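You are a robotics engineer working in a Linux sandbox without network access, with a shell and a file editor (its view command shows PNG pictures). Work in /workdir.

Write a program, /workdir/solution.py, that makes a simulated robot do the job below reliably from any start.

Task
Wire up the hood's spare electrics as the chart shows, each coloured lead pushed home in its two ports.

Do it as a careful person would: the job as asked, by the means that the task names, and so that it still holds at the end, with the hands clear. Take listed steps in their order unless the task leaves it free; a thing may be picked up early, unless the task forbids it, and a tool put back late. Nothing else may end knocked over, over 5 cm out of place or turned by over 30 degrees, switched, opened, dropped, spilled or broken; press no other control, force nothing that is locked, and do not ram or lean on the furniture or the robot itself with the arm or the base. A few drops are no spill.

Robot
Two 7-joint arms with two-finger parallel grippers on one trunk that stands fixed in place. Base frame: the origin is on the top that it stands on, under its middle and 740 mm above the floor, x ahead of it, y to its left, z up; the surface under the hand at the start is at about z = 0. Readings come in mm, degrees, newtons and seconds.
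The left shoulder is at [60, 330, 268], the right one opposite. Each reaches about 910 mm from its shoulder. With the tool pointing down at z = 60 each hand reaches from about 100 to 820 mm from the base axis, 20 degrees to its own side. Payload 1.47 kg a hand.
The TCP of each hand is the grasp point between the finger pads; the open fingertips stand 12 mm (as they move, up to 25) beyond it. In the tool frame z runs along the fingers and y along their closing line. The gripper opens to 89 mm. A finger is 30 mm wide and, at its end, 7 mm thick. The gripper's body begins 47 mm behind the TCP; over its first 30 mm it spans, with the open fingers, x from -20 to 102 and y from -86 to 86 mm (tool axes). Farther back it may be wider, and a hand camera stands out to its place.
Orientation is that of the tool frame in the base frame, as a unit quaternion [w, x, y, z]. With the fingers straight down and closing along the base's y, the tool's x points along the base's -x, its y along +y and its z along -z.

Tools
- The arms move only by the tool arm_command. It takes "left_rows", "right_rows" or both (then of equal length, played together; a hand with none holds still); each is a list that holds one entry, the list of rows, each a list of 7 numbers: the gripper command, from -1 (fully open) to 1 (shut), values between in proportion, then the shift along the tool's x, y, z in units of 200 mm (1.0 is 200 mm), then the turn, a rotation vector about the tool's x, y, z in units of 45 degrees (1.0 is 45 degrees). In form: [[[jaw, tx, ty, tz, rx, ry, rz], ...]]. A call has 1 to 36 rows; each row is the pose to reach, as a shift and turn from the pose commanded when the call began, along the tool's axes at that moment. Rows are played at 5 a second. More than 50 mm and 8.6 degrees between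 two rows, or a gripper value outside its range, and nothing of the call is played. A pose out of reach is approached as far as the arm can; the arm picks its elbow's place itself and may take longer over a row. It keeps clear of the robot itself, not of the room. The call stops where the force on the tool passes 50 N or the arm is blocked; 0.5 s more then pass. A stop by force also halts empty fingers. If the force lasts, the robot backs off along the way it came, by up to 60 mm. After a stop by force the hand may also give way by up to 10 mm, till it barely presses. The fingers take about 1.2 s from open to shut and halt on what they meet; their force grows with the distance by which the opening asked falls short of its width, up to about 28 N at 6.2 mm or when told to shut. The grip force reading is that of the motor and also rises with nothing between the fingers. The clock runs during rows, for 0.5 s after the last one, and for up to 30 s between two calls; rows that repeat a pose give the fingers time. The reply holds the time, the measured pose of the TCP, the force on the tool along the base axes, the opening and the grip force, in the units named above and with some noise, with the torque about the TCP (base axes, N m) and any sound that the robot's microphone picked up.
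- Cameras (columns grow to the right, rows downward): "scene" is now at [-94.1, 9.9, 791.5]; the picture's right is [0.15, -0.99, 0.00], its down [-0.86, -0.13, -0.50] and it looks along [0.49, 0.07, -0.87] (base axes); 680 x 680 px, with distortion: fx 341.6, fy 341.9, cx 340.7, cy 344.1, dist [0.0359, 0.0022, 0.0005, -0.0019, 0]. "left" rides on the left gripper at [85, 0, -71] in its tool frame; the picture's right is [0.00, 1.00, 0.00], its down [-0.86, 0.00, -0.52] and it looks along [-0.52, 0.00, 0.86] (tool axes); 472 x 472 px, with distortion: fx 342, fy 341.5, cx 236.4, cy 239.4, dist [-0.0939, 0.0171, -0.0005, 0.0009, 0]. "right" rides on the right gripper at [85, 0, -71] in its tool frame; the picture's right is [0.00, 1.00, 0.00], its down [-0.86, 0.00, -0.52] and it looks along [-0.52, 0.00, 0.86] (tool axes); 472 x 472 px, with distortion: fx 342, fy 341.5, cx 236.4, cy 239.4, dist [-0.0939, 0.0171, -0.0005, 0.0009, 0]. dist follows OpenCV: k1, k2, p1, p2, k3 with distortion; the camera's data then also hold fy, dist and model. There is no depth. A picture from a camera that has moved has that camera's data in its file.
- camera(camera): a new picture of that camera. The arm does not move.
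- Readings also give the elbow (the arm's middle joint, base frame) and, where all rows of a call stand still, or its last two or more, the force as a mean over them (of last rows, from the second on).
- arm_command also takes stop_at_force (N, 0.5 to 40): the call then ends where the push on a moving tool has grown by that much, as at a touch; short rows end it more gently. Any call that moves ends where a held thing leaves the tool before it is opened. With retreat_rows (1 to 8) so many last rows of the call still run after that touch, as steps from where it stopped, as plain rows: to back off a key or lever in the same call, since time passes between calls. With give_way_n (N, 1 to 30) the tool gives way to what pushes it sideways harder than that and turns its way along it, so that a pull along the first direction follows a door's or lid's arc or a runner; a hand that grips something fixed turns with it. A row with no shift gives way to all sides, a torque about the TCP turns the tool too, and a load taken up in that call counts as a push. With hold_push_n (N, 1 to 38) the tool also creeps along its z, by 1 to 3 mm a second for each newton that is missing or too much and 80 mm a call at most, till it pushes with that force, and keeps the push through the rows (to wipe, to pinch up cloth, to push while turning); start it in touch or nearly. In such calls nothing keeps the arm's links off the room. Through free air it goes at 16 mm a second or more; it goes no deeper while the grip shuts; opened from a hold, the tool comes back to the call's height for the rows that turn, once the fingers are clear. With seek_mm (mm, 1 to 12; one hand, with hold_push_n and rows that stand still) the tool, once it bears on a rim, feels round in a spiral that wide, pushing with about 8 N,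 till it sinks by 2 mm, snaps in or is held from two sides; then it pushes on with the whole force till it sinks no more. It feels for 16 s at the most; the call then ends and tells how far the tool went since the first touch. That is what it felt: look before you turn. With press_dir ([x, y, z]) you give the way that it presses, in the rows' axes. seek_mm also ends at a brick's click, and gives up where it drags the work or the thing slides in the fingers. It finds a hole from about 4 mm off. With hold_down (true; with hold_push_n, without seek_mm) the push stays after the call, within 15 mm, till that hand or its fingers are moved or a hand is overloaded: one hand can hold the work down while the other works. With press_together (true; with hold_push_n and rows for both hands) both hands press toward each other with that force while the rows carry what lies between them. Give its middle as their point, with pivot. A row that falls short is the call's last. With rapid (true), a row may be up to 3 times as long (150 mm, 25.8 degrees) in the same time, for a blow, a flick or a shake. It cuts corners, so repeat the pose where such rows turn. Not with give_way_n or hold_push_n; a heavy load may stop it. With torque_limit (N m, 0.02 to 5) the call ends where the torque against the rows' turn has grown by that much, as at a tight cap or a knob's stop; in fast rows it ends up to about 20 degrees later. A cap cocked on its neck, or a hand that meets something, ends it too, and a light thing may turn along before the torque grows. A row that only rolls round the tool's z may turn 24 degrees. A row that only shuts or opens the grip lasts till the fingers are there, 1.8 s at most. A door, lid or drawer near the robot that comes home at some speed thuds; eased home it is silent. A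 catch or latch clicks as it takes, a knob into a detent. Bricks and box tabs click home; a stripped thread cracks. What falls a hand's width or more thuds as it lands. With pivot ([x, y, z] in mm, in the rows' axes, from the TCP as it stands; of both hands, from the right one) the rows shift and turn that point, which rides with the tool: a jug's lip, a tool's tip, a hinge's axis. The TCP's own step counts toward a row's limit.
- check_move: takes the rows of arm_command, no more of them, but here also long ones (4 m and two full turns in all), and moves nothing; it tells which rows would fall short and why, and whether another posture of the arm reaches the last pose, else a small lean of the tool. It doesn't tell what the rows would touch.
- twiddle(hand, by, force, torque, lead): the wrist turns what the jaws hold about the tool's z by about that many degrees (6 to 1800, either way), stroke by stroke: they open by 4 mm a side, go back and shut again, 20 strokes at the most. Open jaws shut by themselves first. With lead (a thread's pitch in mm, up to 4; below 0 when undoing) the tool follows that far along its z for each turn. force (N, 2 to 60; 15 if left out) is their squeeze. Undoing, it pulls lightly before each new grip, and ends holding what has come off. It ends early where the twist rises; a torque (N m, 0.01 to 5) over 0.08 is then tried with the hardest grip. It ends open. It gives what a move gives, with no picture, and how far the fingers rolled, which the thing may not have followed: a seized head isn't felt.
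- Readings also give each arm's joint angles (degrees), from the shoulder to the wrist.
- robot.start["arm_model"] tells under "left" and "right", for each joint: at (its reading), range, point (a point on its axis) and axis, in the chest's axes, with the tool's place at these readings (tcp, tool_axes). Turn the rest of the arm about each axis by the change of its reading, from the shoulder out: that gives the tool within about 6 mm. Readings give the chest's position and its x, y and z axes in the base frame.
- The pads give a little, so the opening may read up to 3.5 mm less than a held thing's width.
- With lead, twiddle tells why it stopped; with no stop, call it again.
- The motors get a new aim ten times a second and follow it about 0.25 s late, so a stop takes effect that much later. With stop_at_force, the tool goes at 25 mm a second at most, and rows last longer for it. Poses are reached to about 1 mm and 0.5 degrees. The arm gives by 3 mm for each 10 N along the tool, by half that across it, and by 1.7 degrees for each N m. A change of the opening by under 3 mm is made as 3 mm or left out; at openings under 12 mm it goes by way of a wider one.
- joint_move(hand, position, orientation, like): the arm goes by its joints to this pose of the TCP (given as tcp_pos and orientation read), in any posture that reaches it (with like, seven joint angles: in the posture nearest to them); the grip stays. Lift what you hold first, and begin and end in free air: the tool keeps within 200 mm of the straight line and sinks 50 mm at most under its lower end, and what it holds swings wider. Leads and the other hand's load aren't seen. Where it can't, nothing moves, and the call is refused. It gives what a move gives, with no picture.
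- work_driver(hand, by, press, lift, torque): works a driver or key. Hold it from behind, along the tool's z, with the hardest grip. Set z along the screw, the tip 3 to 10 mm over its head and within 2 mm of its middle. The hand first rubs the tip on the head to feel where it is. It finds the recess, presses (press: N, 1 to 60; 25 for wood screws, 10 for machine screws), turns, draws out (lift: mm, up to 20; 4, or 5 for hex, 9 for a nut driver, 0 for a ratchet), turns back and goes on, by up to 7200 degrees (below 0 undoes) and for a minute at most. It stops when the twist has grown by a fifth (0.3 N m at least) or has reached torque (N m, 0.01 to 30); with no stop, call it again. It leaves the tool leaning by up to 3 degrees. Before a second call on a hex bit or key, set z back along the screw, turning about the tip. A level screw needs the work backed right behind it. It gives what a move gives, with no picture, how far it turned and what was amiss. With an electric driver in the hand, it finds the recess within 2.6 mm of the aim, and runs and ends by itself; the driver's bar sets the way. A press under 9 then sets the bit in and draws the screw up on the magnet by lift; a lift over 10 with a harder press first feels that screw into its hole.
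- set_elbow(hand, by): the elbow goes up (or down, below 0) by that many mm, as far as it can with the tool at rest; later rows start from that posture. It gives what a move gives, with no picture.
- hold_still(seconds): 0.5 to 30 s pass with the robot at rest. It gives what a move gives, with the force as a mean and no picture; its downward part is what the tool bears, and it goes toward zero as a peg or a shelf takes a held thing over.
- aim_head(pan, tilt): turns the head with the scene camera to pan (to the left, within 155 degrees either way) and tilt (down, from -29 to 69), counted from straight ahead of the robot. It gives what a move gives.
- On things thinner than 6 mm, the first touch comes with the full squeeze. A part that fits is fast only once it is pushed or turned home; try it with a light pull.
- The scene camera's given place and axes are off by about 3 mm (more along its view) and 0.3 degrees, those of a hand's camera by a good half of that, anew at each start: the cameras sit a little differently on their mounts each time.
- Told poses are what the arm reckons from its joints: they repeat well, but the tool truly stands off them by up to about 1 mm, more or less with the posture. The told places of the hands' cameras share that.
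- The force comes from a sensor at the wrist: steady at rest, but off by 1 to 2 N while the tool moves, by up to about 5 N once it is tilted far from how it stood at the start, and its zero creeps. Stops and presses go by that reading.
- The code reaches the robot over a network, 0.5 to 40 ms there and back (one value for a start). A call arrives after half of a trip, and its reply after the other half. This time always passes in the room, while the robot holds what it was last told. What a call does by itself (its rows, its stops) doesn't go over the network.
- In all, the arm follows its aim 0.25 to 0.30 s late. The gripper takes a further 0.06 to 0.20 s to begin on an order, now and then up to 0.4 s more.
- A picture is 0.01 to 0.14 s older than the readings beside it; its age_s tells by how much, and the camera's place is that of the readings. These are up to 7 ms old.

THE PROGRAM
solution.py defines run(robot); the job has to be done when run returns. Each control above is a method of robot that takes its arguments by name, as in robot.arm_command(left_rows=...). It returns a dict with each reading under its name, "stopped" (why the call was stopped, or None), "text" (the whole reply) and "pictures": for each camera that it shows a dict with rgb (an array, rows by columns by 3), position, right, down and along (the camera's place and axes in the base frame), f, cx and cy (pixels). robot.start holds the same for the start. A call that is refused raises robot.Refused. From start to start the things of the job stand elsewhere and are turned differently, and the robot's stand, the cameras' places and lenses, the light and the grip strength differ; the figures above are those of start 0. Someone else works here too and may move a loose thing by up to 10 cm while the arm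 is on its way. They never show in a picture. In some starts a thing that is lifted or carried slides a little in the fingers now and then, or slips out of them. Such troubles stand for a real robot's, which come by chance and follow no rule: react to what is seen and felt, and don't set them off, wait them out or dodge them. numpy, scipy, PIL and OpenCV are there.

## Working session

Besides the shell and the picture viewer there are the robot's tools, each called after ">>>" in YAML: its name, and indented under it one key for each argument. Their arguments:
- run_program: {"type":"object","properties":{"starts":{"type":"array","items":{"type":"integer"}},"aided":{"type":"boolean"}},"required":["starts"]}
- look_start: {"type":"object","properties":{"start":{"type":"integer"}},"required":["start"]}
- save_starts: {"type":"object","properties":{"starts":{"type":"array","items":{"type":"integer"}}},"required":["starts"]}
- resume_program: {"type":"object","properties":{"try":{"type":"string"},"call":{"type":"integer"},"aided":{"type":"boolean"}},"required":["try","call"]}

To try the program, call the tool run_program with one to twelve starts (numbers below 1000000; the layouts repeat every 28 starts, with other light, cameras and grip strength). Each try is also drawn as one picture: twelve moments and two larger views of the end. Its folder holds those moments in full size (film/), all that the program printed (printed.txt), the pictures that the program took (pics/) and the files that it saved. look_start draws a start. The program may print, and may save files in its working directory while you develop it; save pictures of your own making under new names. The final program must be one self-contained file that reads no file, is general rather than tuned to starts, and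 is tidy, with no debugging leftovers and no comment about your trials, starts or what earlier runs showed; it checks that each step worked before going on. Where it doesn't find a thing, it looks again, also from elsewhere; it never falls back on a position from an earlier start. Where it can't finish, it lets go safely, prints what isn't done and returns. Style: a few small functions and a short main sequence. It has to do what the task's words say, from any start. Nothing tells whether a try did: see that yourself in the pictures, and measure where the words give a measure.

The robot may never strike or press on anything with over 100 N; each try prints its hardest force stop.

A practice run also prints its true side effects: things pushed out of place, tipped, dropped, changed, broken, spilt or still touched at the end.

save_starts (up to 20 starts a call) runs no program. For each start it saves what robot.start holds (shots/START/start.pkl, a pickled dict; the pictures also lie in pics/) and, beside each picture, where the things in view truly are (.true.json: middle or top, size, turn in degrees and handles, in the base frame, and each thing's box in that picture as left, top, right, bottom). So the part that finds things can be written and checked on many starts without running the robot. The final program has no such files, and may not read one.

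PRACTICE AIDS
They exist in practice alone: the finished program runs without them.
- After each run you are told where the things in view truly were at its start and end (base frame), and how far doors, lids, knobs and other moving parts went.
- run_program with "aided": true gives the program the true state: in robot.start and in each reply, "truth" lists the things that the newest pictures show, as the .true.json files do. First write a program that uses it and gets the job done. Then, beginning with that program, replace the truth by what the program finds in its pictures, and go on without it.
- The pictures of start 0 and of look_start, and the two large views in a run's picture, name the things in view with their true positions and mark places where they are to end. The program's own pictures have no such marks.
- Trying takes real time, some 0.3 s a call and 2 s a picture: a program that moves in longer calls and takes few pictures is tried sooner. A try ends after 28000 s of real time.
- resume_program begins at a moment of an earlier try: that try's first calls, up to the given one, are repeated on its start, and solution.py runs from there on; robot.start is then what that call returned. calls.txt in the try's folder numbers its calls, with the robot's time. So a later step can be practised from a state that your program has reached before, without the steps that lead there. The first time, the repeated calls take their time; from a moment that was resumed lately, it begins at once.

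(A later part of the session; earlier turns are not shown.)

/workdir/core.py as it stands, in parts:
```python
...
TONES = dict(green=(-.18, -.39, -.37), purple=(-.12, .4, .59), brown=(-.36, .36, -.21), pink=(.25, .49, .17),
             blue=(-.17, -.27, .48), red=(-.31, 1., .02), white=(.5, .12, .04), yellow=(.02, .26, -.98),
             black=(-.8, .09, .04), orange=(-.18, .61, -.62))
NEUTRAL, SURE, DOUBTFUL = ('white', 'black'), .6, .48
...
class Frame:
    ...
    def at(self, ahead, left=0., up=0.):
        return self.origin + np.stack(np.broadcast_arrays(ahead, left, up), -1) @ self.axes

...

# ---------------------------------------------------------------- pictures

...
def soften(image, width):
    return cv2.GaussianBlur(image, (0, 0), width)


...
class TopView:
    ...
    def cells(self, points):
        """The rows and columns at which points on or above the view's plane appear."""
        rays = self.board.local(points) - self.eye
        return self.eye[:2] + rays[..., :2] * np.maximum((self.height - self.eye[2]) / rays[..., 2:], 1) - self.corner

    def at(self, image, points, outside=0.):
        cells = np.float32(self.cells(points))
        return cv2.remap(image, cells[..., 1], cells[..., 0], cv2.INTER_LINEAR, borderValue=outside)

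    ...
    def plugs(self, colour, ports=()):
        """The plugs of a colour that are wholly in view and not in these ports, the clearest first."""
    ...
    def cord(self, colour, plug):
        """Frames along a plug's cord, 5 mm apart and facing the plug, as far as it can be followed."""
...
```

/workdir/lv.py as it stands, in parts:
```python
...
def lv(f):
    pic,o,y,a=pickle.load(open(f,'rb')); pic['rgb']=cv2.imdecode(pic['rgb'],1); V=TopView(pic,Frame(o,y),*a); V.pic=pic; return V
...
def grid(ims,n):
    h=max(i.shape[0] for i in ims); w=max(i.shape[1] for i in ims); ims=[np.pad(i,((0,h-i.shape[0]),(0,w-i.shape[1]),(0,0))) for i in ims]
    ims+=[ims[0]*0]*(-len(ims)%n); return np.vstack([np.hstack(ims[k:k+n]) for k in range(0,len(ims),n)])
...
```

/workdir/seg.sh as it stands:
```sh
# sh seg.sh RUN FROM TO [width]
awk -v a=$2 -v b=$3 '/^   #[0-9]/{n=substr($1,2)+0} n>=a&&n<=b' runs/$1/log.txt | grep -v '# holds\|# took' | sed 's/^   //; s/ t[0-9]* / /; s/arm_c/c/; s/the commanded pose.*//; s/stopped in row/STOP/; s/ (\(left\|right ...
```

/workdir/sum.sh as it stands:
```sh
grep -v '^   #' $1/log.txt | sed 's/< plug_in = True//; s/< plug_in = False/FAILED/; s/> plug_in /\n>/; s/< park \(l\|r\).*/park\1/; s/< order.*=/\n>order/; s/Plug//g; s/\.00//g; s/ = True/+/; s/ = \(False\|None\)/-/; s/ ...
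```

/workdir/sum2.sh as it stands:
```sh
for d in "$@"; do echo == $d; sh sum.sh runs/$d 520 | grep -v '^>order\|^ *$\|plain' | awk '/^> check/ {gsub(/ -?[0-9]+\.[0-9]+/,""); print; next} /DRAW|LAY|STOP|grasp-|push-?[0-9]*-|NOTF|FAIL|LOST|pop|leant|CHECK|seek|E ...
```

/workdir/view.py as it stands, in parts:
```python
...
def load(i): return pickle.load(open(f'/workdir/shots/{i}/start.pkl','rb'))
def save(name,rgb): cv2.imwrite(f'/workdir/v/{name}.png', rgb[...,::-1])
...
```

```bash
cd /workdir; sh sum2.sh 019_start148 019_start151 019_start152 019_start154 019_start165 | cut -c1-400
```

```text
== 019_start148
> purple v4 ((-25,306 y10)) DRAW#65 rgrasp+ pop push15+ ->((-220,-180 y0 s1)) v5 ((-232,-126 y-125)) rgrasp+ push235+ 
> blue v7 ((-54,71 y-4)) CHECK#129 B9+24:39 rgrasp+ push330+ 
> green v13 ((-59,427 y38)) DRAW#244 rgrasp+ pop push300+ ->((-220,60 y0 s1)) v14 ((-212,102 y-100)) B9+60:21 rgrasp+ push45+ 
> white v17 ((-46,-101 y-13) (-57,-134 y-18 s0.84)) rgrasp+ push-45+ 
> white v18 ((-47,-140 y-16)) rgrasp+ push-205+ 
> black v19 ((-154,-232 y-12) (-161,-267 y-11 s0.81)) rgrasp+ push-295+s 
> black v20 ((-111,-199 y48)) rgrasp+ push-75+ 
> yellow v21 ((-160,-118 y2) (-158,-155 y3 s0.75)) B9+36:28 rgrasp+ STOP10#383 v22 ((-156,-159 y4) (-157,-120 y0 s0.86)) B9+48:30 rgrasp+ STOP10#400 v23 ((-159,-120 y8) (-156,-159 y5 s0.84)) pop B9+24:28 rgrasp+ push-135+ 
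> yellow v24 ((-133,-150 y35)) B9+60:28 rgrasp-#434 v25 ((-112,-141 y27 s0.73)) DRAW#444 rgrasp+ pop push-135+ ->((-250,-270 y0 s1)) v26 ((-256,-308 y-95)) rgrasp+ push-325+ 
> red v27 ((-70,11 y58 s0.65)) LAY40#487 rgrasp+ v28 C114+0:1->(F(-220,-120 y0) F(-250,-270 y0) 440) v29 ((-236,-221 y-94)) rgrasp+ push-265+ 
> red v31 ((-178,-168 y-54 s0.79)) B9+36:21 rgrasp+ push-105-(seek#548) v32 ((-195,-157 y4)) rgrasp+ push-105+ 
> orange v33 ((-180,-331 y13) (-172,-366 y12 s0.81)) rgrasp+ push-235+ 
> orange v34 ((-147,-381 y-66)) rgrasp+ push-15+ 
> check inf rgrasp-#637 press-205- rgrasp+ press-45+ rgrasp+ press135+ lgrasp-#669 press360- lgrasp+ press330+ lgrasp+ press300+ lgrasp+ press205+ lgrasp+ press75+ lgrasp+ press45+ lgrasp+ press-15+ rgrasp+ press-75+ rgrasp+ press-135+ rgrasp+ press-235+ rgrasp+ press-295+ rgrasp+ press-325+ lgrasp+ press235+ lgrasp+ press105+ lgrasp+ press15+ rgrasp+ press-265+ rgrasp+ press-105+ 
> white v41 ((-56,525 y116 s0.68)) DRAW#855 rgrasp+ pop push-45+ ->((-250,-210 y0 s1)) v46 ((-111,-135 y-17 s0.77)) DRAW#898 rgrasp+ pop push-45+ ->((-220,-270 y0 s1)) v47 ((-207,-284 y-119)) B9+0:21 rgrasp+ push-205+s 
> check lgrasp+ press135+ real 2942 s 
   #411 t859 R joint [-191.4, -124.0, 169.5] y8 w18.5 F[0, 0, 0] j[12, 94, 128, 165, -54, -18] el-59 heard: pop, thud
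== 019_start151
> blue v4 ((-37,128 y-99)) DRAW#63 lgrasp+ pop push330+ ->((-220,90 y0 s1)) v5 ((-220,97 y-54)) lgrasp+ push135+s 
> white v16 ((-66,-84 y-2) (-66,-120 y-1 s0.86)) rgrasp+ push-45+ 
> white v17 ((-62,-123 y-20)) rgrasp+ push-205+ 
> orange v18 ((-48,-370 y26) (-64,-338 y26 s0.82)) rgrasp+ push-235+ 
> orange v19 ((-42,-367 y-26)) rgrasp+ push-15+ 
> yellow v20 ((-130,-195 y-6) (-126,-159 y-7 s0.74)) rgrasp+ push-325+ 
> yellow v21 ((-126,-159 y-5 s0.73)) DRAW#358 rgrasp+ pop push-325+ ->((-220,-120 y0 s1)) v23 ((-188,-48 y87)) rgrasp+ push-135+ 
> black v24 ((-166,-288 y-17) (-155,-250 y-17 s0.75)) rgrasp+ push-295+ 
> black v25 ((-155,-250 y-16 s0.75)) B9+36:39 rgrasp-#422 v26 ((-146,-226 y59)) B9+60:26 rgrasp+ STOP10#436 pop v27 ((-159,-244 y90)) B9+60:65 rgrasp+ push-75+ 
> red v28 ((-61,38 y2)) B9+24:27 rgrasp+ push-105+s 
> red v32 ((-76,64 y46 s0.71)) B9+24:23 rgrasp+ push-265+s 
> check inf rgrasp-#545 press-325- rgrasp+ press-205+ rgrasp+ press75+ rgrasp+ press-45+ lgrasp+ press360+ lgrasp+ press330+ lgrasp+ press205+ lgrasp+ press135+ lgrasp+ press45+ lgrasp+ press-15+ lgrasp+ press-75+ lgrasp+ press-105+ lgrasp+ press-135+ rgrasp+ press-235+ rgrasp+ press-265+ rgrasp+ press-295+ lgrasp+ press235+ lgrasp+ press300+ lgrasp+ press105+ lgrasp+ press15+ 
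> yellow v39 ((-108,-321 y-73)) rgrasp+ push-325+s 
> check real 2339 s 
   #441 t896 R joint [-134.4, -277.1, 198.2] y49 w21.6 F[0, 0, 1] j[-20, -43, 136, 156, -55, -5] el-411 heard: pop | stopped (right hand): the force on the tool passed its limit at 61 N (the readings are from after the stop); the commanded pose is no
== 019_start152
> green v11 ((-101,325 y76)) LAY40#203 v12 none B9+36:297 lgrasp-#211 v13 ((-105,324 y78) (-123,321 y77 s0.87)) LAY40#218 v14 none LAY40#222 v15 none B9+0:203 lgrasp-#230 v16 ((-106,324 y78) (-124,320 y78 s0.85)) LAY80#237 v17 none LAY80#241 v18 none B9+24:255 lgrasp-#249 v19 ((-105,332 y80) (-124,321 y78 s0.83)) LAY80#256 v20 none LAY80#260 v21 none B9+24:238 lgrasp-#268 v22 ((-107,332 y81 s0.78)
> green v27 ((-158,106 y-23)) B9+60:26 lgrasp+ STOP10#332 v28 ((-146,103 y-15)) B9+60:30 lgrasp+ LOST#347 STOP10#347 v29 ((-147,102 y-13)) B9+48:66 lgrasp+ LOST#362 STOP10#362 v30 ((-147,98 y-12)) DRAW#370 lgrasp+ pop push300+s ->((-250,180 y0 s1)) v31 ((-202,213 y-133)) lgrasp+ push45-(seek#405) v32 ((-207,220 y-176)) B9+24:48 lgrasp-#419 v33 ((-236,210 y177)) lgrasp+ push45+ 
> yellow v36 ((-121,-218 y-2) (-119,-183 y-3 s0.85)) rgrasp+ push-135+ 
> yellow v37 ((-108,-229 y-42)) rgrasp+ push-325+ 
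> white v38 ((-105,-136 y10) (-112,-101 y11 s0.86)) rgrasp+ push-45+ 
> white v39 ((-94,-141 y-36 s0.71)) rgrasp+ push-205+s 
> black v40 ((-106,-262 y-9 s0.68) (-114,-297 y-9 s0.67)) B9+36:26 rgrasp+ push-295+s 
> black v41 ((-75,-232 y23)) rgrasp+ push-75+ 
> red v42 ((-124,-18 y4) (-123,-52 y-0 s0.81)) rgrasp+ push-105+ 
> red v43 ((-119,-2 y52)) rgrasp+ push-265+ 
> orange v44 ((-68,-382 y-4) (-65,-346 y-4 s0.82)) rgrasp+ push-235+ 
> orange v45 ((-64,-380 y-38)) rgrasp+ push-15+ 
> check rgrasp+ press-205+ rgrasp+ press205+ rgrasp+ press-45+ rgrasp+ press-295+ rgrasp+ press105+ rgrasp+ press75+ lgrasp+ press360+ lgrasp+ press330+ lgrasp+ press300+ lgrasp+ press135+ lgrasp+ press45+ lgrasp+ press-15+ rgrasp+ press-135+ rgrasp+ press-325+ rgrasp+ press-265+ lgrasp+ press235+ lgrasp+ press15+ rgrasp+ press-75+ rgrasp+ press-105+ rgrasp+ press-235+ real 2415 s 
== 019_start154
> white v15 ((-85,-100 y18) (-74,-136 y18 s0.87)) rgrasp+ push-45+ 
> white v16 ((-72,-139 y25)) rgrasp+ push-205+ 
> yellow v17 ((-115,-214 y-30 s0.79) (-95,-204 y-40 s0.75)) LAY40#288 lgrasp+ v18 C154+0:10->(F(-220,0 y0) F(-220,180 y0) 440) v20 ((-152,97 y58) (-179,140 y72 s0.85)) rgrasp+ push-135+s 
> yellow v21 ((-177,138 y75)) B9+24:15 rgrasp+ push-325+ 
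> black v29 ((-110,-184 y-68 s0.62)) LAY40#387 v30 none B9+24:141 rgrasp-#395 NOTFOUND OWNPORT -1.0 inf inf inf 1.0 -1.0 inf inf -0.25 inf v43 ((-118,-195 y-60 s0.49) (-134,-158 y-54 s0.49)) LAY40#466 v44 none LAY40#470 v45 none B9+24:74 rgrasp-#478 v47 ((-120,-203 y-64 s0.76) (-95,-202 y-62 s0.62)) LAY80#490 rgrasp+ STOP10#502 v48 C94+0:2->(F(-220,0 y0) F(-220,180 y0) 440) v53 ((-144,-182 y-92) (
> black NOTFOUND OWNPORT -1.75 inf inf 0.25 inf DRAW#597 rgrasp+ pop push-295+ ->((-220,-30 y0 s1)) v69 ((-123,-160 y-58)) B9+24:25 rgrasp+ push-75+ 
> red v70 ((-77,-32 y4) (-78,-65 y4 s0.81)) LAY40#653 lgrasp+ v71 C124+0:1->(F(-220,0 y0) F(-220,180 y0) 440) v73 ((-204,99 y70)) rgrasp+ push-105-(seek#692) v74 ((-200,152 y97) (-210,81 y42 s0.78)) B9+0:22 rgrasp+ push-105+ 
> red v79 ((-82,-3 y146)) DRAW#738 rgrasp-#742 none DRAW#746 rgrasp-#750 none FAILED 
> orange v80 ((-75,-396 y21) (-88,-362 y21 s0.82)) rgrasp+ push-235+ 
> orange v81 ((-66,-393 y-40)) rgrasp+ push-15+s 
> check inf rgrasp-#818 press-135- rgrasp+ press-45+ lgrasp+ press330+ lgrasp+ press135+ rgrasp+ press-205+ lgrasp+ press360+ lgrasp+ press300+ lgrasp+ press235+ lgrasp+ press205+ lgrasp+ press75+ lgrasp+ press45+ rgrasp+ press-105+ rgrasp+ press-295+ rgrasp+ press105+ rgrasp+ press15+ rgrasp+ press-15+ rgrasp+ press-75+ rgrasp+ press-325+ rgrasp+ press-235+ 
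> red v88 ((-79,12 y110)) DRAW#1018 rgrasp+ pop push-265+ ->((-220,-30 y0 s1)) v93 ((-132,-163 y125)) DRAW#1054 rgrasp+ pop push-105+s ->((-220,90 y0 s1)) v98 ((-155,-19 y128)) rgrasp+ push-265-(seek#1106) v99 ((-136,-42 y101)) B9+36:49 rgrasp+ push-265-(seek#1130) v100 ((-124,-101 y88)) B9+0:86 rgrasp+ push-265-(seek#1154) v101 ((-127,-117 y73)) B9+60:74 rgrasp-#1168 v104 ((-72,-39 y45)) B9+48:10
> yellow NOTFOUND OWNPORT -0.25 inf -2.25 0.75 -2.25 rgrasp+ press-135+ pop v116 ((-137,-135 y31)) B9+60:29 rgrasp-#1288 v117 ((-124,-116 y44)) B9+60:39 rgrasp-#1300 v118 ((-101,-107 y35 s0.79)) B9+60:54 rgrasp-#1312 v119 ((-75,-105 y9 s0.76)) B9+0:112 rgrasp+ push-135+ 
> check inf 
> red v126 ((-55,-222 y29 s0.78)) DRAW#1368 rgrasp+ pop push-265+ ->((-220,-30 y0 s1)) v131 ((-148,-189 y63)) rgrasp+ push-105+ 
> check real 4019 s 
== 019_start165
> green v9 ((-42,408 y-6) (-46,373 y-5 s0.91)) B9+24:20 lgrasp-#158 v10 ((-42,408 y-6) (-46,373 y-5 s0.91)) lgrasp+ push300+ 
> green v11 ((-36,368 y40)) DRAW#183 lgrasp+ pop push300+ ->((-220,60 y0 s1)) v12 ((-198,102 y-92)) lgrasp+ push45+ 
> white v17 ((-69,-104 y14) (-59,-139 y14 s0.80)) rgrasp+ push-45+ 
> white v18 ((-57,-141 y-21)) rgrasp+ push-205+ 
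> yellow v19 ((-159,-193 y-11) (-153,-157 y-10 s0.85)) B9+36:19 rgrasp+ push-135+ 
> yellow v20 ((-173,-194 y-13)) rgrasp+ push-325+ 
> black v21 ((-64,-242 y-27) (-46,-211 y-25 s0.79)) rgrasp+ push-295+ 
> black v23 ((-20,-204 y-19)) DRAW#368 rgrasp+ pop push-295+ ->((-220,-90 y0 s1)) v24 ((-182,-78 y73 s0.78)) B9+60:33 rgrasp+ push-75+ 
> red v25 ((-104,-24 y5) (-99,-57 y-5 s0.63)) B9+48:35 rgrasp-#412 v26 ((-100,-21 y-4)) rgrasp+ push-105+ 
> red v27 ((-153,57 y94)) rgrasp+ push-265+ 
> orange v28 ((-72,-377 y10) (-65,-412 y11 s0.85)) rgrasp+ push-235+s 
> orange v29 ((-60,-408 y-42 s0.77)) B9+36:16 rgrasp+ push-15+ 
> check real 1669 s 
```

```bash
cd /workdir; sh seg.sh 019_start165 404 416 260; grep -h "passed its limit" runs/019_*/log.txt runs/016_*/log.txt runs/015_*/log.txt | sed 's/^   //; s/ t[0-9]* / /; s/the readings.*//; s/stopped.*limit//' | cut -c1-170; cat t16.py
```

```text
#404 R c2 [-28.6,-75.7,170.7] y0 w21.8 F[0,-1,1] j[31,53,98,153,-65,63] el-293 
< plug_in = True
> plug_in  red
#405 R joint [-58.7,-61.7,179.3] y-0 w21.8 F[-1,-1,1] j[36,40,88,169,-75,52] el-267 
#407 R c1 [-58.6,-61.7,179.4] y-0 w21.8 F[-1,-1,1] j[36,40,88,169,-75,52] el-268 
find v25 (Plug(-104,-24 y5 s0.81) Plug(-99,-57 y-5 s0.63))
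#409 R joint [-156.2,-51.0,170.1] y-5 w21.8 F[0,0,1] j[12,43,115,170,-56,71] el-276 
B9+48:35
#411 R c3 [-156.4,-51.8,79.7] y-5 w21.8 F[0,-1,1] j[22,38,121,161,-43,80] el-251 
#412 R c26 [-108.3,-55.6,28.9] y-5 w21.8 F[0,0,1] j[31,31,116,155,-39,78] el-234 
#413 R c1 [-109.2,-55.3,41.4] y-5 w15.6 F[1,-1,1] j[30,32,116,156,-41,78] el-236 STOP 1: the force on the tool passed its limit at 122 N (the readings are from after the stop); 
#414 R c1 [-110.1,-54.2,41.4] y-5 w21.1 F[0,-1,0] j[30,32,116,156,-41,78] el-236 
#415 R c4 [-110.3,-54.6,107.2] y-5 w21.1 F[0,-1,0] j[23,37,114,162,-50,73] el-257 
#416 R c2 [-110.4,-53.8,170.3] y-5 w21.1 F[0,0,0] j[18,40,109,166,-58,68] el-271 
rgrasp-#412
#516 R arm_c1 [-16.1, -235.3, 64.7] y-0 w18.6 F[0, 1, 0] j[37, 52, 112, 143, -50, 42] el-354  at 50 N (
#409 R joint [-125.0, -152.2, 196.1] y-0 w20.5 F[19, 6, -20] j[18, 6, 101, 173, -69, -20] el-49  at 67 N (
#410 R joint [-126.2, -148.1, 196.5] y1 w20.8 F[15, 5, -16] j[15, 7, 105, 175, -65, -21] el-43  at 58 N (
#441 R joint [-134.4, -277.1, 198.2] y49 w21.6 F[0, 0, 1] j[-20, -43, 136, 156, -55, -5] el-411 heard: pop |  at 61 N (
#249 L arm_c20 [-124.7, 312.4, 35.5] y78 w22.0 F[0, -1, 0] j[24, -56, 136, -144, -36, 61] el305  at 50 N (
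#235 L arm_c1 [-14.3, 234.7, 63.2] y0 w21.2 F[-1, 0, 0] j[45, -63, 112, -132, -57, -31] el159  at 50 N (
#413 R arm_c1 [-109.2, -55.3, 41.4] y-5 w15.6 F[1, -1, 1] j[30, 32, 116, 156, -41, 78] el-236  at 122 N (
#74 L arm_c1 [-14.9, 359.9, 64.1] y-0 w20.0 F[-2, -1, 0] j[30, -34, 111, -157, -46, -27] el286  at 50 N (
#221 L arm_c1 [-124.2, 263.0, 36.9] y-10 w2.5 F[1, 1, 1] j[28, 45, 124, 148, -39, 58] el429  at 50 N (
#316 R arm_c1 [-135.4, -176.5, 35.5] y-11 w8.0 F[-1, 0, 4] j[-20, -119, 141, 145, -33, 64] el-279  at 52 N (
#840 R arm_c1 [-13.6, -204.7, 61.4] y-0 w21.6 F[-2, 2, 1] j[29, -28, 111, -161, -45, -19] el-155  at 50 N (
import re,glob,collections
T=collections.defaultdict(list)
for f in sorted(glob.glob('runs/01[69]_start*/log.txt')+glob.glob('runs/02*_start*/log.txt')):
    L=[l for l in open(f).read().split('\n') if not l.startswith('   #')]
    for i,l in enumerate(L):
        if re.match(r'[lr]grasp',l) and not re.match(r'(DRAW|LAY|press|push|[-\d.]+$|inf|CHECK|< park|> check|pop)',L[i-1]) :
            m=re.match(r'B9\+(\d+):(\d+)',L[i-1]); r,t=(int(m[1]),int(m[2])) if m else (0,0)
            o='g' if 'grasp-' in l else 'S' if re.match('STOP|LOST',L[i+1]) else '+' if re.match(r'push-?\d+\+',L[i+1]) else 'p'
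            T[r,min(int((t-.3*r)//10),4)].append(o)
for k in sorted(T): print('run_up %d crowd %d0+'%k,dict(collections.Counter(T[k])))
```

```bash
cd /workdir; cat lv.py; python - <<'E'
from PIL import Image
import glob
ims=[Image.open(f'runs/019_start{s}/film.png') for s in (143,)]
print(ims[0].size)
E
```

```text
from core import *
from view import save
import pickle, glob, sys
def lv(f):
    pic,o,y,a=pickle.load(open(f,'rb')); pic['rgb']=cv2.imdecode(pic['rgb'],1); V=TopView(pic,Frame(o,y),*a); V.pic=pic; return V
PAL=np.array([(0,200,0),(150,0,220),(130,70,20),(255,140,200),(0,60,255),(255,0,0),(255,255,255),(255,230,0),(0,0,0),(255,130,0)],np.float32)
def draw(V,k=1.5,marks=(),both=True,title=''):
    out=[]; sh=np.dstack(list(V.leads.values())); F=[(c,p) for c in TONES for p in V.plugs(c)]
    for j,im in enumerate((np.clip(V.rgb*(120/np.median(V.rgb[V.known])),0,255).astype(np.uint8),(sh@PAL+((1-sh.sum(-1))*V.known)[...,None]*(110,125,120)).astype(np.uint8))[:1+both]):
        im=cv2.resize(np.ascontiguousarray(im[::-1,::-1]),None,fx=k,fy=k,interpolation=cv2.INTER_CUBIC)
        def px(p):
            c=V.board.local(p)[...,:2]-V.corner
            return np.round(((np.array(V.known.shape)-1-c)[...,::-1]+.5)*k-.5).astype(np.int32)
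        for n,p in F*(j==both):
            P=Frame(*p[:2]).at(*np.array([(-12,8),(12,8),(26,0),(12,-8),(-12,-8)]).T)
            cv2.polylines(im,[px(P)],True,(0,255,255)); cv2.putText(im,'%s%.2f'%(n[:3],p.score),tuple(px(p.middle-25*heading(p.yaw)).tolist()),0,.35,(0,255,255))
        for m in marks: cv2.polylines(im,[px(np.array(m))],False,(255,0,255))
        cv2.putText(im,title,(3,14),0,.5,(255,255,0))
        out.append(im)
    return out
def grid(ims,n):
    h=max(i.shape[0] for i in ims); w=max(i.shape[1] for i in ims); ims=[np.pad(i,((0,h-i.shape[0]),(0,w-i.shape[1]),(0,0))) for i in ims]
    ims+=[ims[0]*0]*(-len(ims)%n); return np.vstack([np.hstack(ims[k:k+n]) for k in range(0,len(ims),n)])
if __name__=='__main__':
    # python lv.py both|raw run:n,n run:n
    ims=[]
    for a in sys.argv[2:]:
        r,ns=a.split(':'); d=glob.glob(f'runs/{r}')[0] if '_' in r else sorted(glob.glob(f'runs/*_start{r}'))[-1]
        for n in ns.split(','):
            V=lv(f'{d}/view{int(n):03d}.pkl'); ims+=draw(V,min(1.5,620/V.known.shape[1]),both=sys.argv[1]=='both',title=f'{r}:{n}')
    save('a',grid(ims,2 if sys.argv[1]=='both' and len(ims)<9 else 3 if sys.argv[1]=='raw' else 2))
(1280, 1000)
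```

```bash
cd /workdir; python lv.py raw 165:25,26 148:21,22 151:25,26; python t16.py
```

```text
run_up 0 crowd 00+ {'+': 375, 'p': 11, 'S': 1}
run_up 0 crowd 10+ {'+': 1}
run_up 0 crowd 20+ {'+': 10}
run_up 0 crowd 30+ {'+': 3}
run_up 0 crowd 40+ {'+': 4, 'g': 1, 'p': 1}
run_up 24 crowd 00+ {'+': 8, 'g': 1}
run_up 24 crowd 10+ {'+': 16, 'p': 1, 'g': 2}
run_up 24 crowd 20+ {'+': 6, 'S': 2}
run_up 24 crowd 30+ {'p': 1, 'g': 1, '+': 1}
run_up 24 crowd 40+ {'g': 5, '+': 1}
run_up 36 crowd 00+ {'+': 7}
run_up 36 crowd 10+ {'+': 11, 'S': 2, 'p': 1}
run_up 36 crowd 20+ {'+': 6, 'g': 2}
run_up 36 crowd 30+ {'+': 1, 'p': 2}
run_up 36 crowd 40+ {'g': 1}
run_up 48 crowd 00+ {'+': 1}
run_up 48 crowd 10+ {'+': 5, 'g': 3, 'S': 1}
run_up 48 crowd 20+ {'g': 1}
run_up 48 crowd 40+ {'S': 1, 'g': 1}
run_up 60 crowd 00+ {'+': 4, 'S': 2}
run_up 60 crowd 10+ {'g': 6, 'S': 2, '+': 6}
run_up 60 crowd 20+ {'S': 1, 'g': 2}
run_up 60 crowd 30+ {'g': 1}
run_up 60 crowd 40+ {'+': 1, 'g': 1}
```

View /workdir/v/a.png

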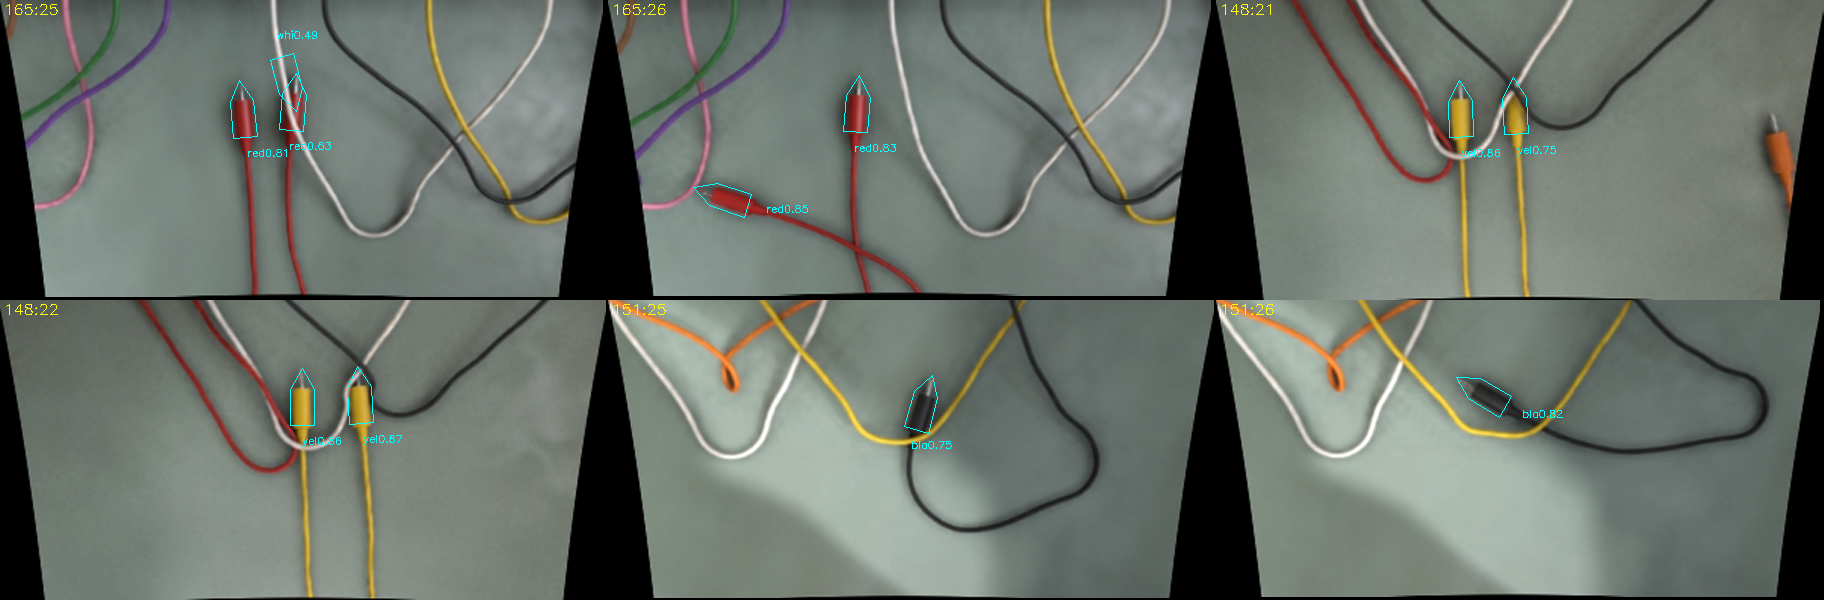

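```bash
cd /workdir; python lv.py raw 152:2,3,11,12 154:29,30 154:44,48,53; grep '# holds v1[12]' runs/019_start152/log.txt | cut -c1-400; sh sum.sh runs/019_start152 1500 all | head -12
```

```text
   # holds v11 C44+0:162 C54+0:194 C64+0:248 C124+0:268 B9+36:297 B9+24:310 B9+48:345 B9+0:376 C74+0:386 B9+60:396 C114+0:397 C84+0:414 C104+0:443 C94+0:498
   # holds v12 C54+0:153 C44+0:158 C64+0:162 C124+0:309 B9+36:313 B9+48:322 B9+24:329 C154+0:342 C164+0:346 C134+0:347 C144+0:348 C74+0:356 B9+60:367 C114+0:379 B9+0:408 C104+0:414 C84+0:451 C94+0:519
   # holds v11 C44+0:162 C54+0:194 C64+0:248 C124+0:268 B9+36:297 B9+24:310 B9+48:345 B9+0:376 C74+0:386 B9+60:396 C114+0:397 C84+0:414 C104+0:443 C94+0:498
 
>order (brown blue pink purple green) 
> brown v3 ((-90,209 y11) (-83,174 y11 s0.86)) lgrasp+ push105+ 
> brown v4 ((-76,212 y33)) lgrasp+ push360+ 
> blue v5 ((-108,23 y-8) (-105,57 y-7 s0.89)) lgrasp+ push135+s 
> blue v6 ((-100,20 y-41)) lgrasp+ push330+s 
> pink v7 ((-129,95 y-10) (-116,129 y-5 s0.90)) lgrasp+ push75+ 
> pink v8 ((-89,151 y36)) B9+24:22 lgrasp+ push205+ 
> purple v9 ((-111,319 y-19) (-127,285 y-18 s0.84)) lgrasp+ push235+ 
> purple v10 ((-94,337 y4)) lgrasp+ push15+s 
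> green v11 ((-101,325 y76)) LAY40#203 v12 none B9+36:297 lgrasp-#211 v13 ((-105,324 y78) (-123,321 y77 s0.87)) LAY40#218 v14 none LAY40#222 v15 none B9+0:203 lgrasp-#230 v16 ((-106,324 y78) (-124,320 y78 s0.85)) LAY80#237 v17 none LAY80#241 v18 none B9+24:255 lgrasp-#249 v19 ((-105,332 y80) (-124,321 y78 s0.83)) LAY80#256 v20 none LAY80#260 v21 none B9+24:238 lgrasp-#268 v22 ((-107,332 y81 s0.78) (-123,321 y76 s0.78)) LAY120#275 v23 none LAY120#279 lgrasp+ v24 C124+0:101->(F(-220,180 y0) F(-220,0 y0) 440) v25 ((-170,1 y-58)) lgrasp+ push45+ 
> green v27 ((-158,106 y-23)) B9+60:26 lgrasp+ STOP10#332 v28 ((-146,103 y-15)) B9+60:30 lgrasp+ LOST#347 STOP10#347 v29 ((-147,102 y-13)) B9+48:66 lgrasp+ LOST#362 STOP10#362 v30 ((-147,98 y-12)) DRAW#370 lgrasp+ pop push300+s ->((-250,180 y0 s1)) v31 ((-202,213 y-133)) lgrasp+ push45-(seek#405) v32 ((-207,220 y-176)) B9+24:48 lgrasp-#419 v33 ((-236,210 y177)) lgrasp+ push45+ 
```

View /workdir/v/a.png

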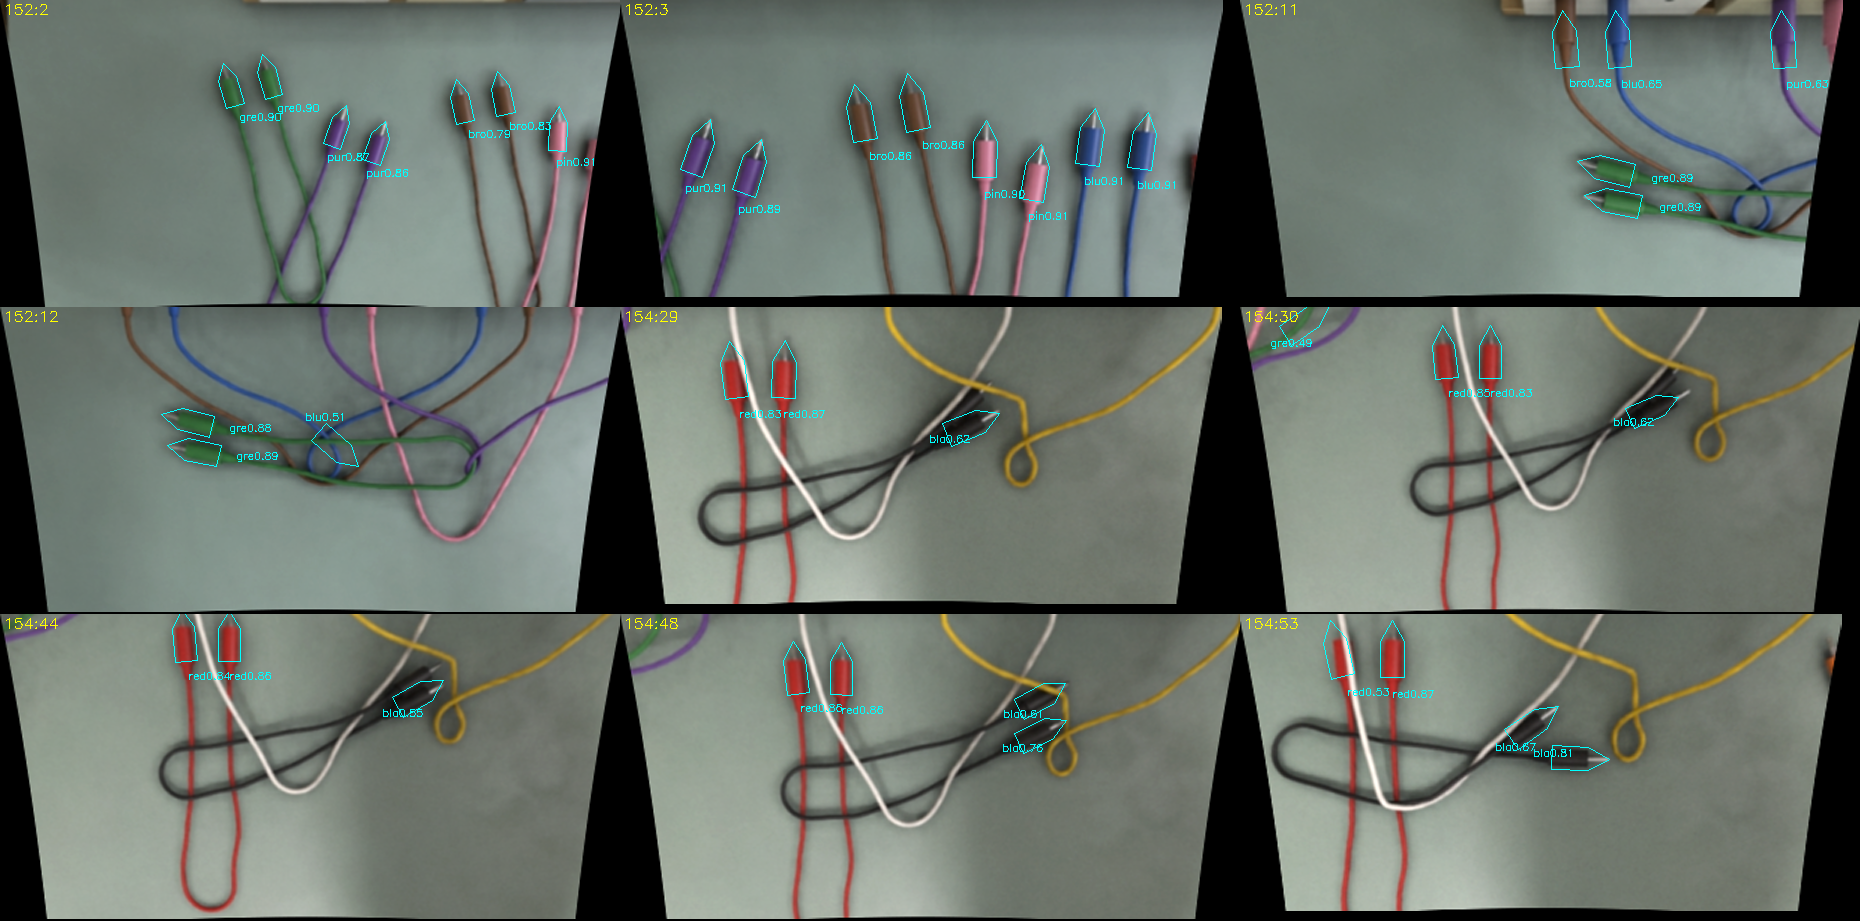

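```bash
cd /workdir; cat > t17.py <<'E'
from lv import *
import re
ims=[]
for s in sys.argv[1:]:
    d=sorted(glob.glob(f'runs/*_start{s}'))[-1]
    p=pickle.load(open(f'shots/{int(s)%28}/start.pkl','rb'))
    im=p['pictures']['scene']['rgb'][200:520,60:680]
    im=np.ascontiguousarray(im); cv2.putText(im,str(int(s)%28),(3,14),0,.5,(255,255,0)); ims.append(im)
save('a',grid(ims,3))
E
python t17.py 143 145 148 151 152 154 159 161 162 164 165 166
```

```text
(no output)
```

View /workdir/v/a.png

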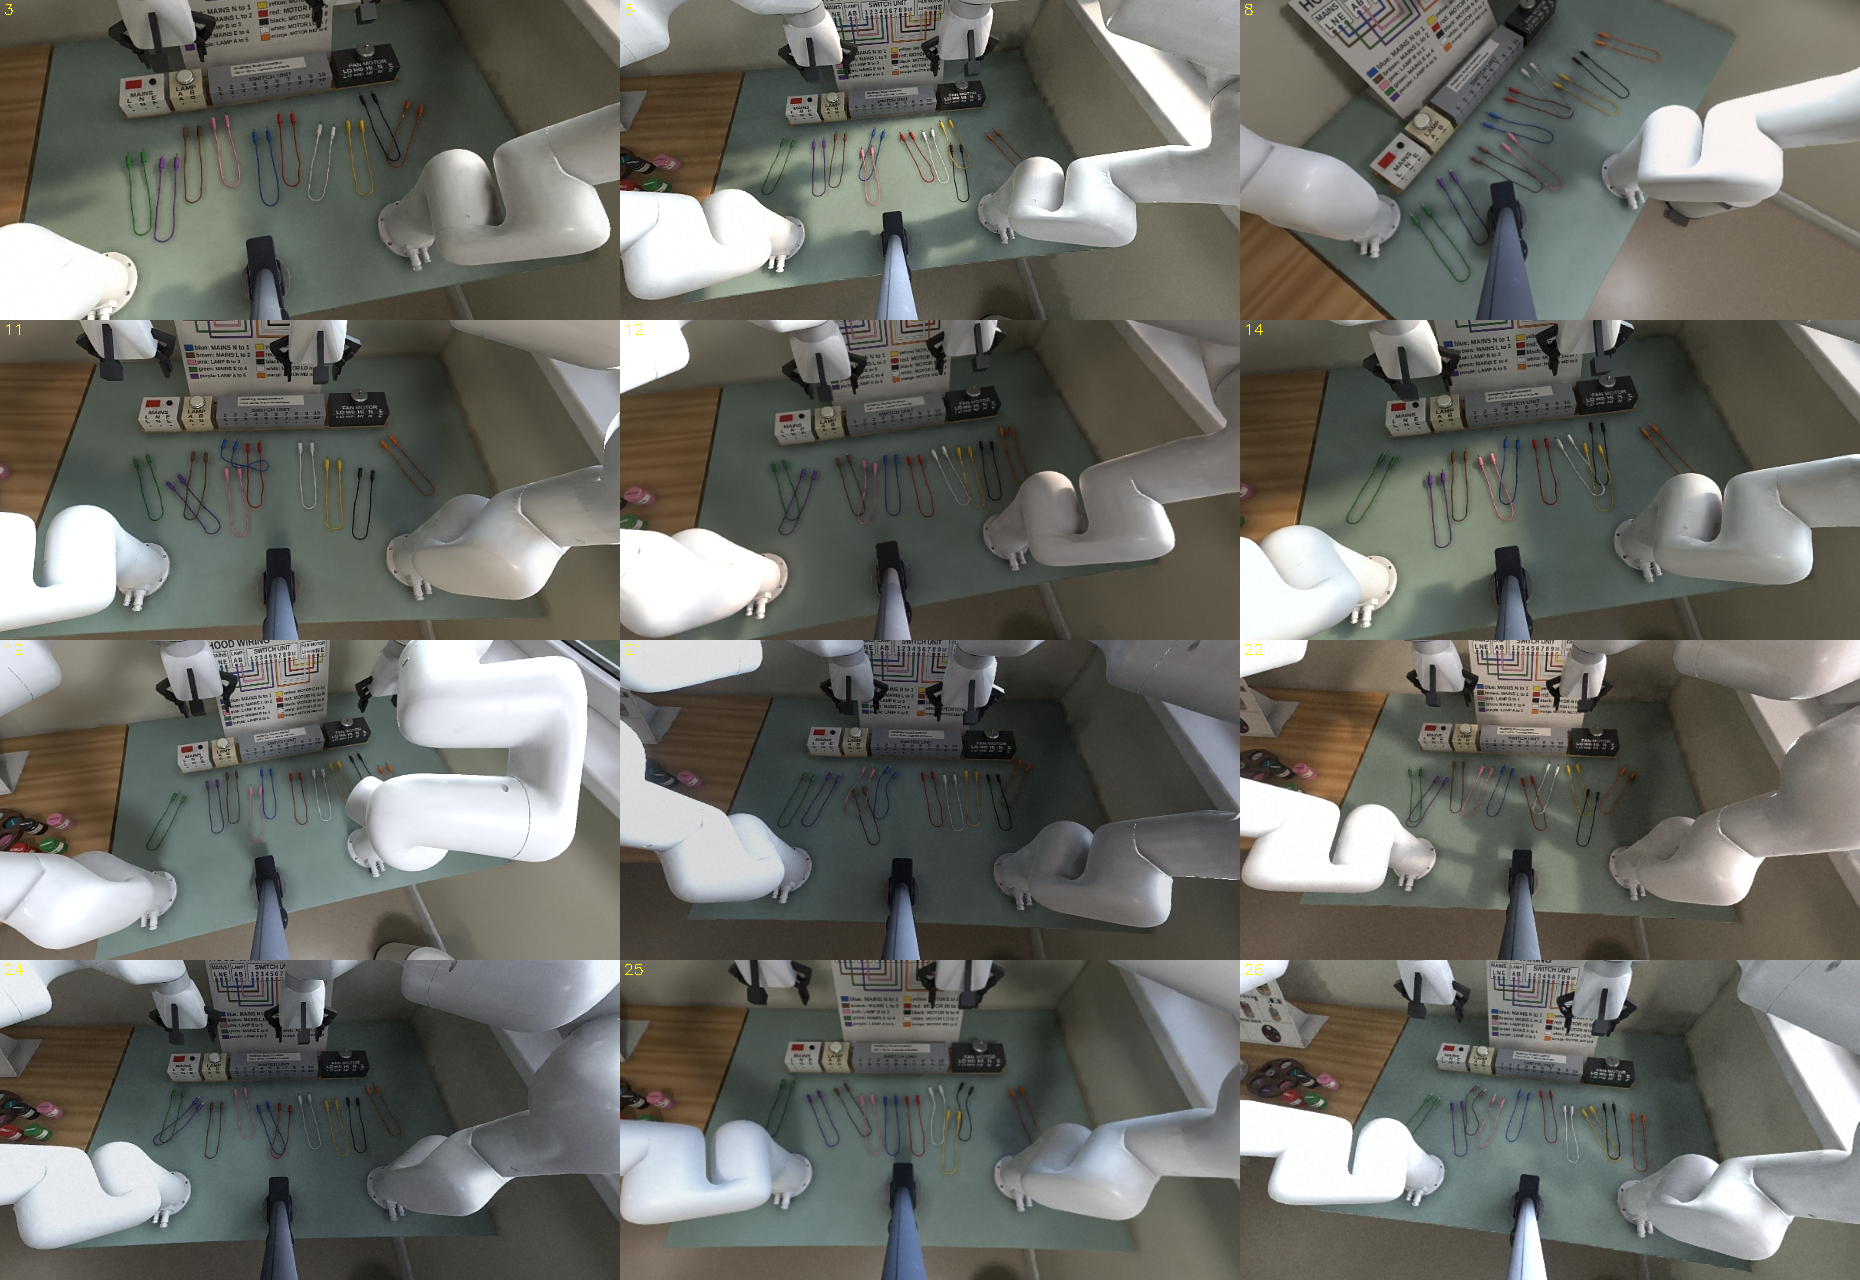

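```bash
cd /workdir; cat > t18.py <<'E'
from lv import *
import re
def over(V):
    gaps={c:np.maximum(cv2.morphologyEx(soften(V.leads[c],.7),cv2.MORPH_CLOSE,cv2.getStructuringElement(cv2.MORPH_ELLIPSE,(9,9)))-soften(V.leads[c],.7),0) for c in TONES}
    return {(a,b):gaps[b]*V.leads[a] for a,b in permutations(TONES,2)}
ims=[]
for s in sys.argv[1:]:
    d=sorted(glob.glob(f'runs/*_start{s}'))[-1]
    out=[]
    for n in (1,2):
        V=lv(f'{d}/view{n:03d}.pkl'); O=over(V)
        for a,b in combinations(TONES,2):
            x,y=O[a,b].sum(),O[b,a].sum()
            if max(x,y)>4:
                out.append('v%d %s/%s %.0f:%.0f'%(n,a[:3],b[:3],x,y))
                i,j=np.unravel_index(soften(O[a,b]+O[b,a],6).argmax(),V.known.shape)
                im=np.pad(np.clip(V.rgb*(120/np.median(V.rgb[V.known])),0,255).astype(np.uint8),((30,30),(30,30),(0,0)))[i:i+60,j:j+60][::-1,::-1]
                im=cv2.resize(np.ascontiguousarray(im),None,fx=3.5,fy=3.5,interpolation=cv2.INTER_CUBIC); cv2.putText(im,s+' '+out[-1],(2,12),0,.45,(255,255,0)); ims.append(im)
    print(s,out)
save('a',grid(ims[:48],8))
E
python t18.py 143 145 148 151 152 154 159 161 162 164 165 166
```

```text
143 []
145 ['v2 blu/bla 15:0']
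148 []
151 ['v1 pur/pin 24:0', 'v2 pur/pin 15:0', 'v2 blu/bla 4:11']
152 []
154 []
159 ['v2 pin/bla 74:0']
161 ['v2 pin/bla 5:0']
162 []
164 ['v1 pin/whi 7:0', 'v2 pin/whi 47:0']
165 ['v2 bro/bla 8:0']
166 []
```

View /workdir/v/a.png

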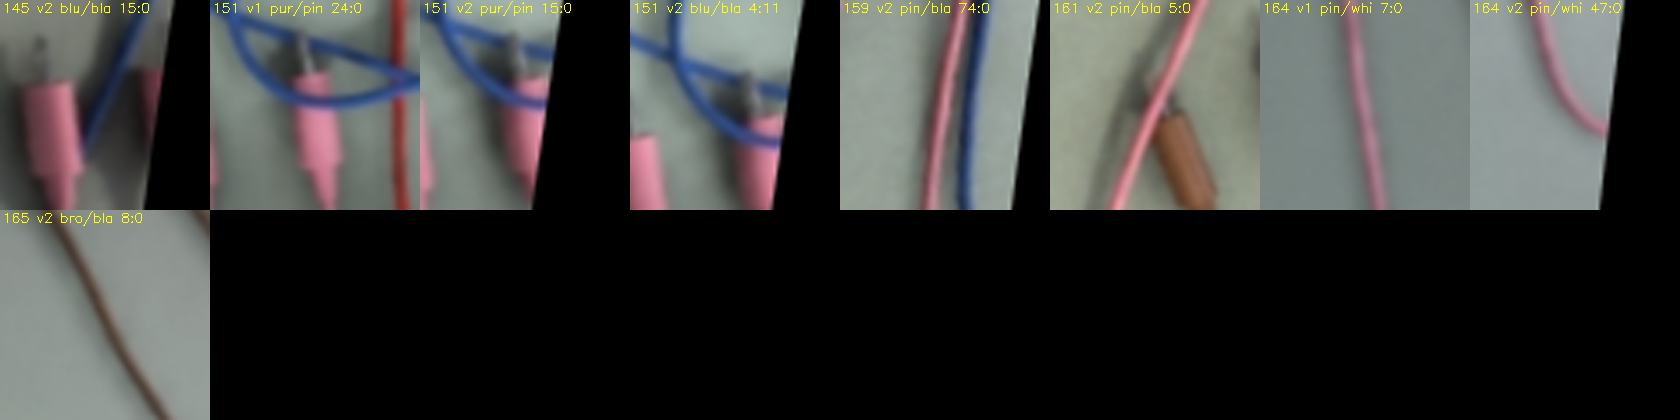

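```bash
cd /workdir; cat > t18.py <<'E'
from lv import *
import re
ims=[]
for s in sys.argv[1:]:
    d=sorted(glob.glob(f'runs/*_start{s}'))[-1]
    out=[]
    for n in (1,2):
        V=lv(f'{d}/view{n:03d}.pkl'); O={}; P={}
        for b in TONES:
            L=[np.array([f.at(-np.arange(5.)) for f in V.cord(b,p)]) for p in V.plugs(b) if p.score>SURE]
            if not L: continue
            L=np.concatenate(L)
            for a in TONES:
                if a!=b:
                    w=V.at(V.leads[a],L); O[a,b]=w.sum(); P[a,b]=L.reshape(-1,3)[w.argmax()]
        for a,b in combinations(TONES,2):
            x,y=O.get((a,b),-1),O.get((b,a),-1)
            if max(x,y)>2:
                out.append('v%d %s/%s %.0f:%.0f'%(n,a[:3],b[:3],x,y))
                i,j=V.cells(P[(a,b) if x>y else (b,a)]).astype(int)
                im=np.pad(np.clip(V.rgb*(120/np.median(V.rgb[V.known])),0,255).astype(np.uint8),((30,30),(30,30),(0,0)))[i:i+60,j:j+60][::-1,::-1]
                im=cv2.resize(np.ascontiguousarray(im),None,fx=3.5,fy=3.5,interpolation=cv2.INTER_CUBIC); cv2.putText(im,s+' '+out[-1],(2,12),0,.45,(255,255,0)); ims.append(im)
    print(s,out)
save('a',grid(ims[:48],8))
E
python t18.py 143 145 148 151 152 154 159 161 162 164 165 166
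```

```text
143 []
145 ['v1 pin/blu 8:0']
148 ['v1 blu/whi 0:4', 'v1 red/whi 3:0', 'v2 blu/bla -1:3']
151 ['v1 pur/bro 15:3', 'v1 pur/blu 7:0', 'v1 pur/red 3:0', 'v1 blu/red 8:0', 'v2 pur/bro 13:3', 'v2 blu/bla -1:3']
152 ['v2 gre/pur 5:5', 'v2 bro/pin 0:11']
154 ['v1 pin/blu 9:0']
159 ['v2 pin/blu 2:0']
161 ['v1 bro/pin 0:18', 'v1 bro/bla -1:2', 'v2 bro/pin 0:19']
162 ['v1 bro/red 2:0', 'v1 red/whi 3:3', 'v2 gre/pur 5:0']
164 ['v1 gre/pur 0:5', 'v1 pin/blu 2:0', 'v1 pin/red 7:0', 'v1 blu/red 0:4', 'v2 gre/pur 0:9', 'v2 bro/bla -1:2']
165 ['v1 pin/red 4:0', 'v2 bro/bla -1:15']
166 ['v2 bro/bla -1:4']
```

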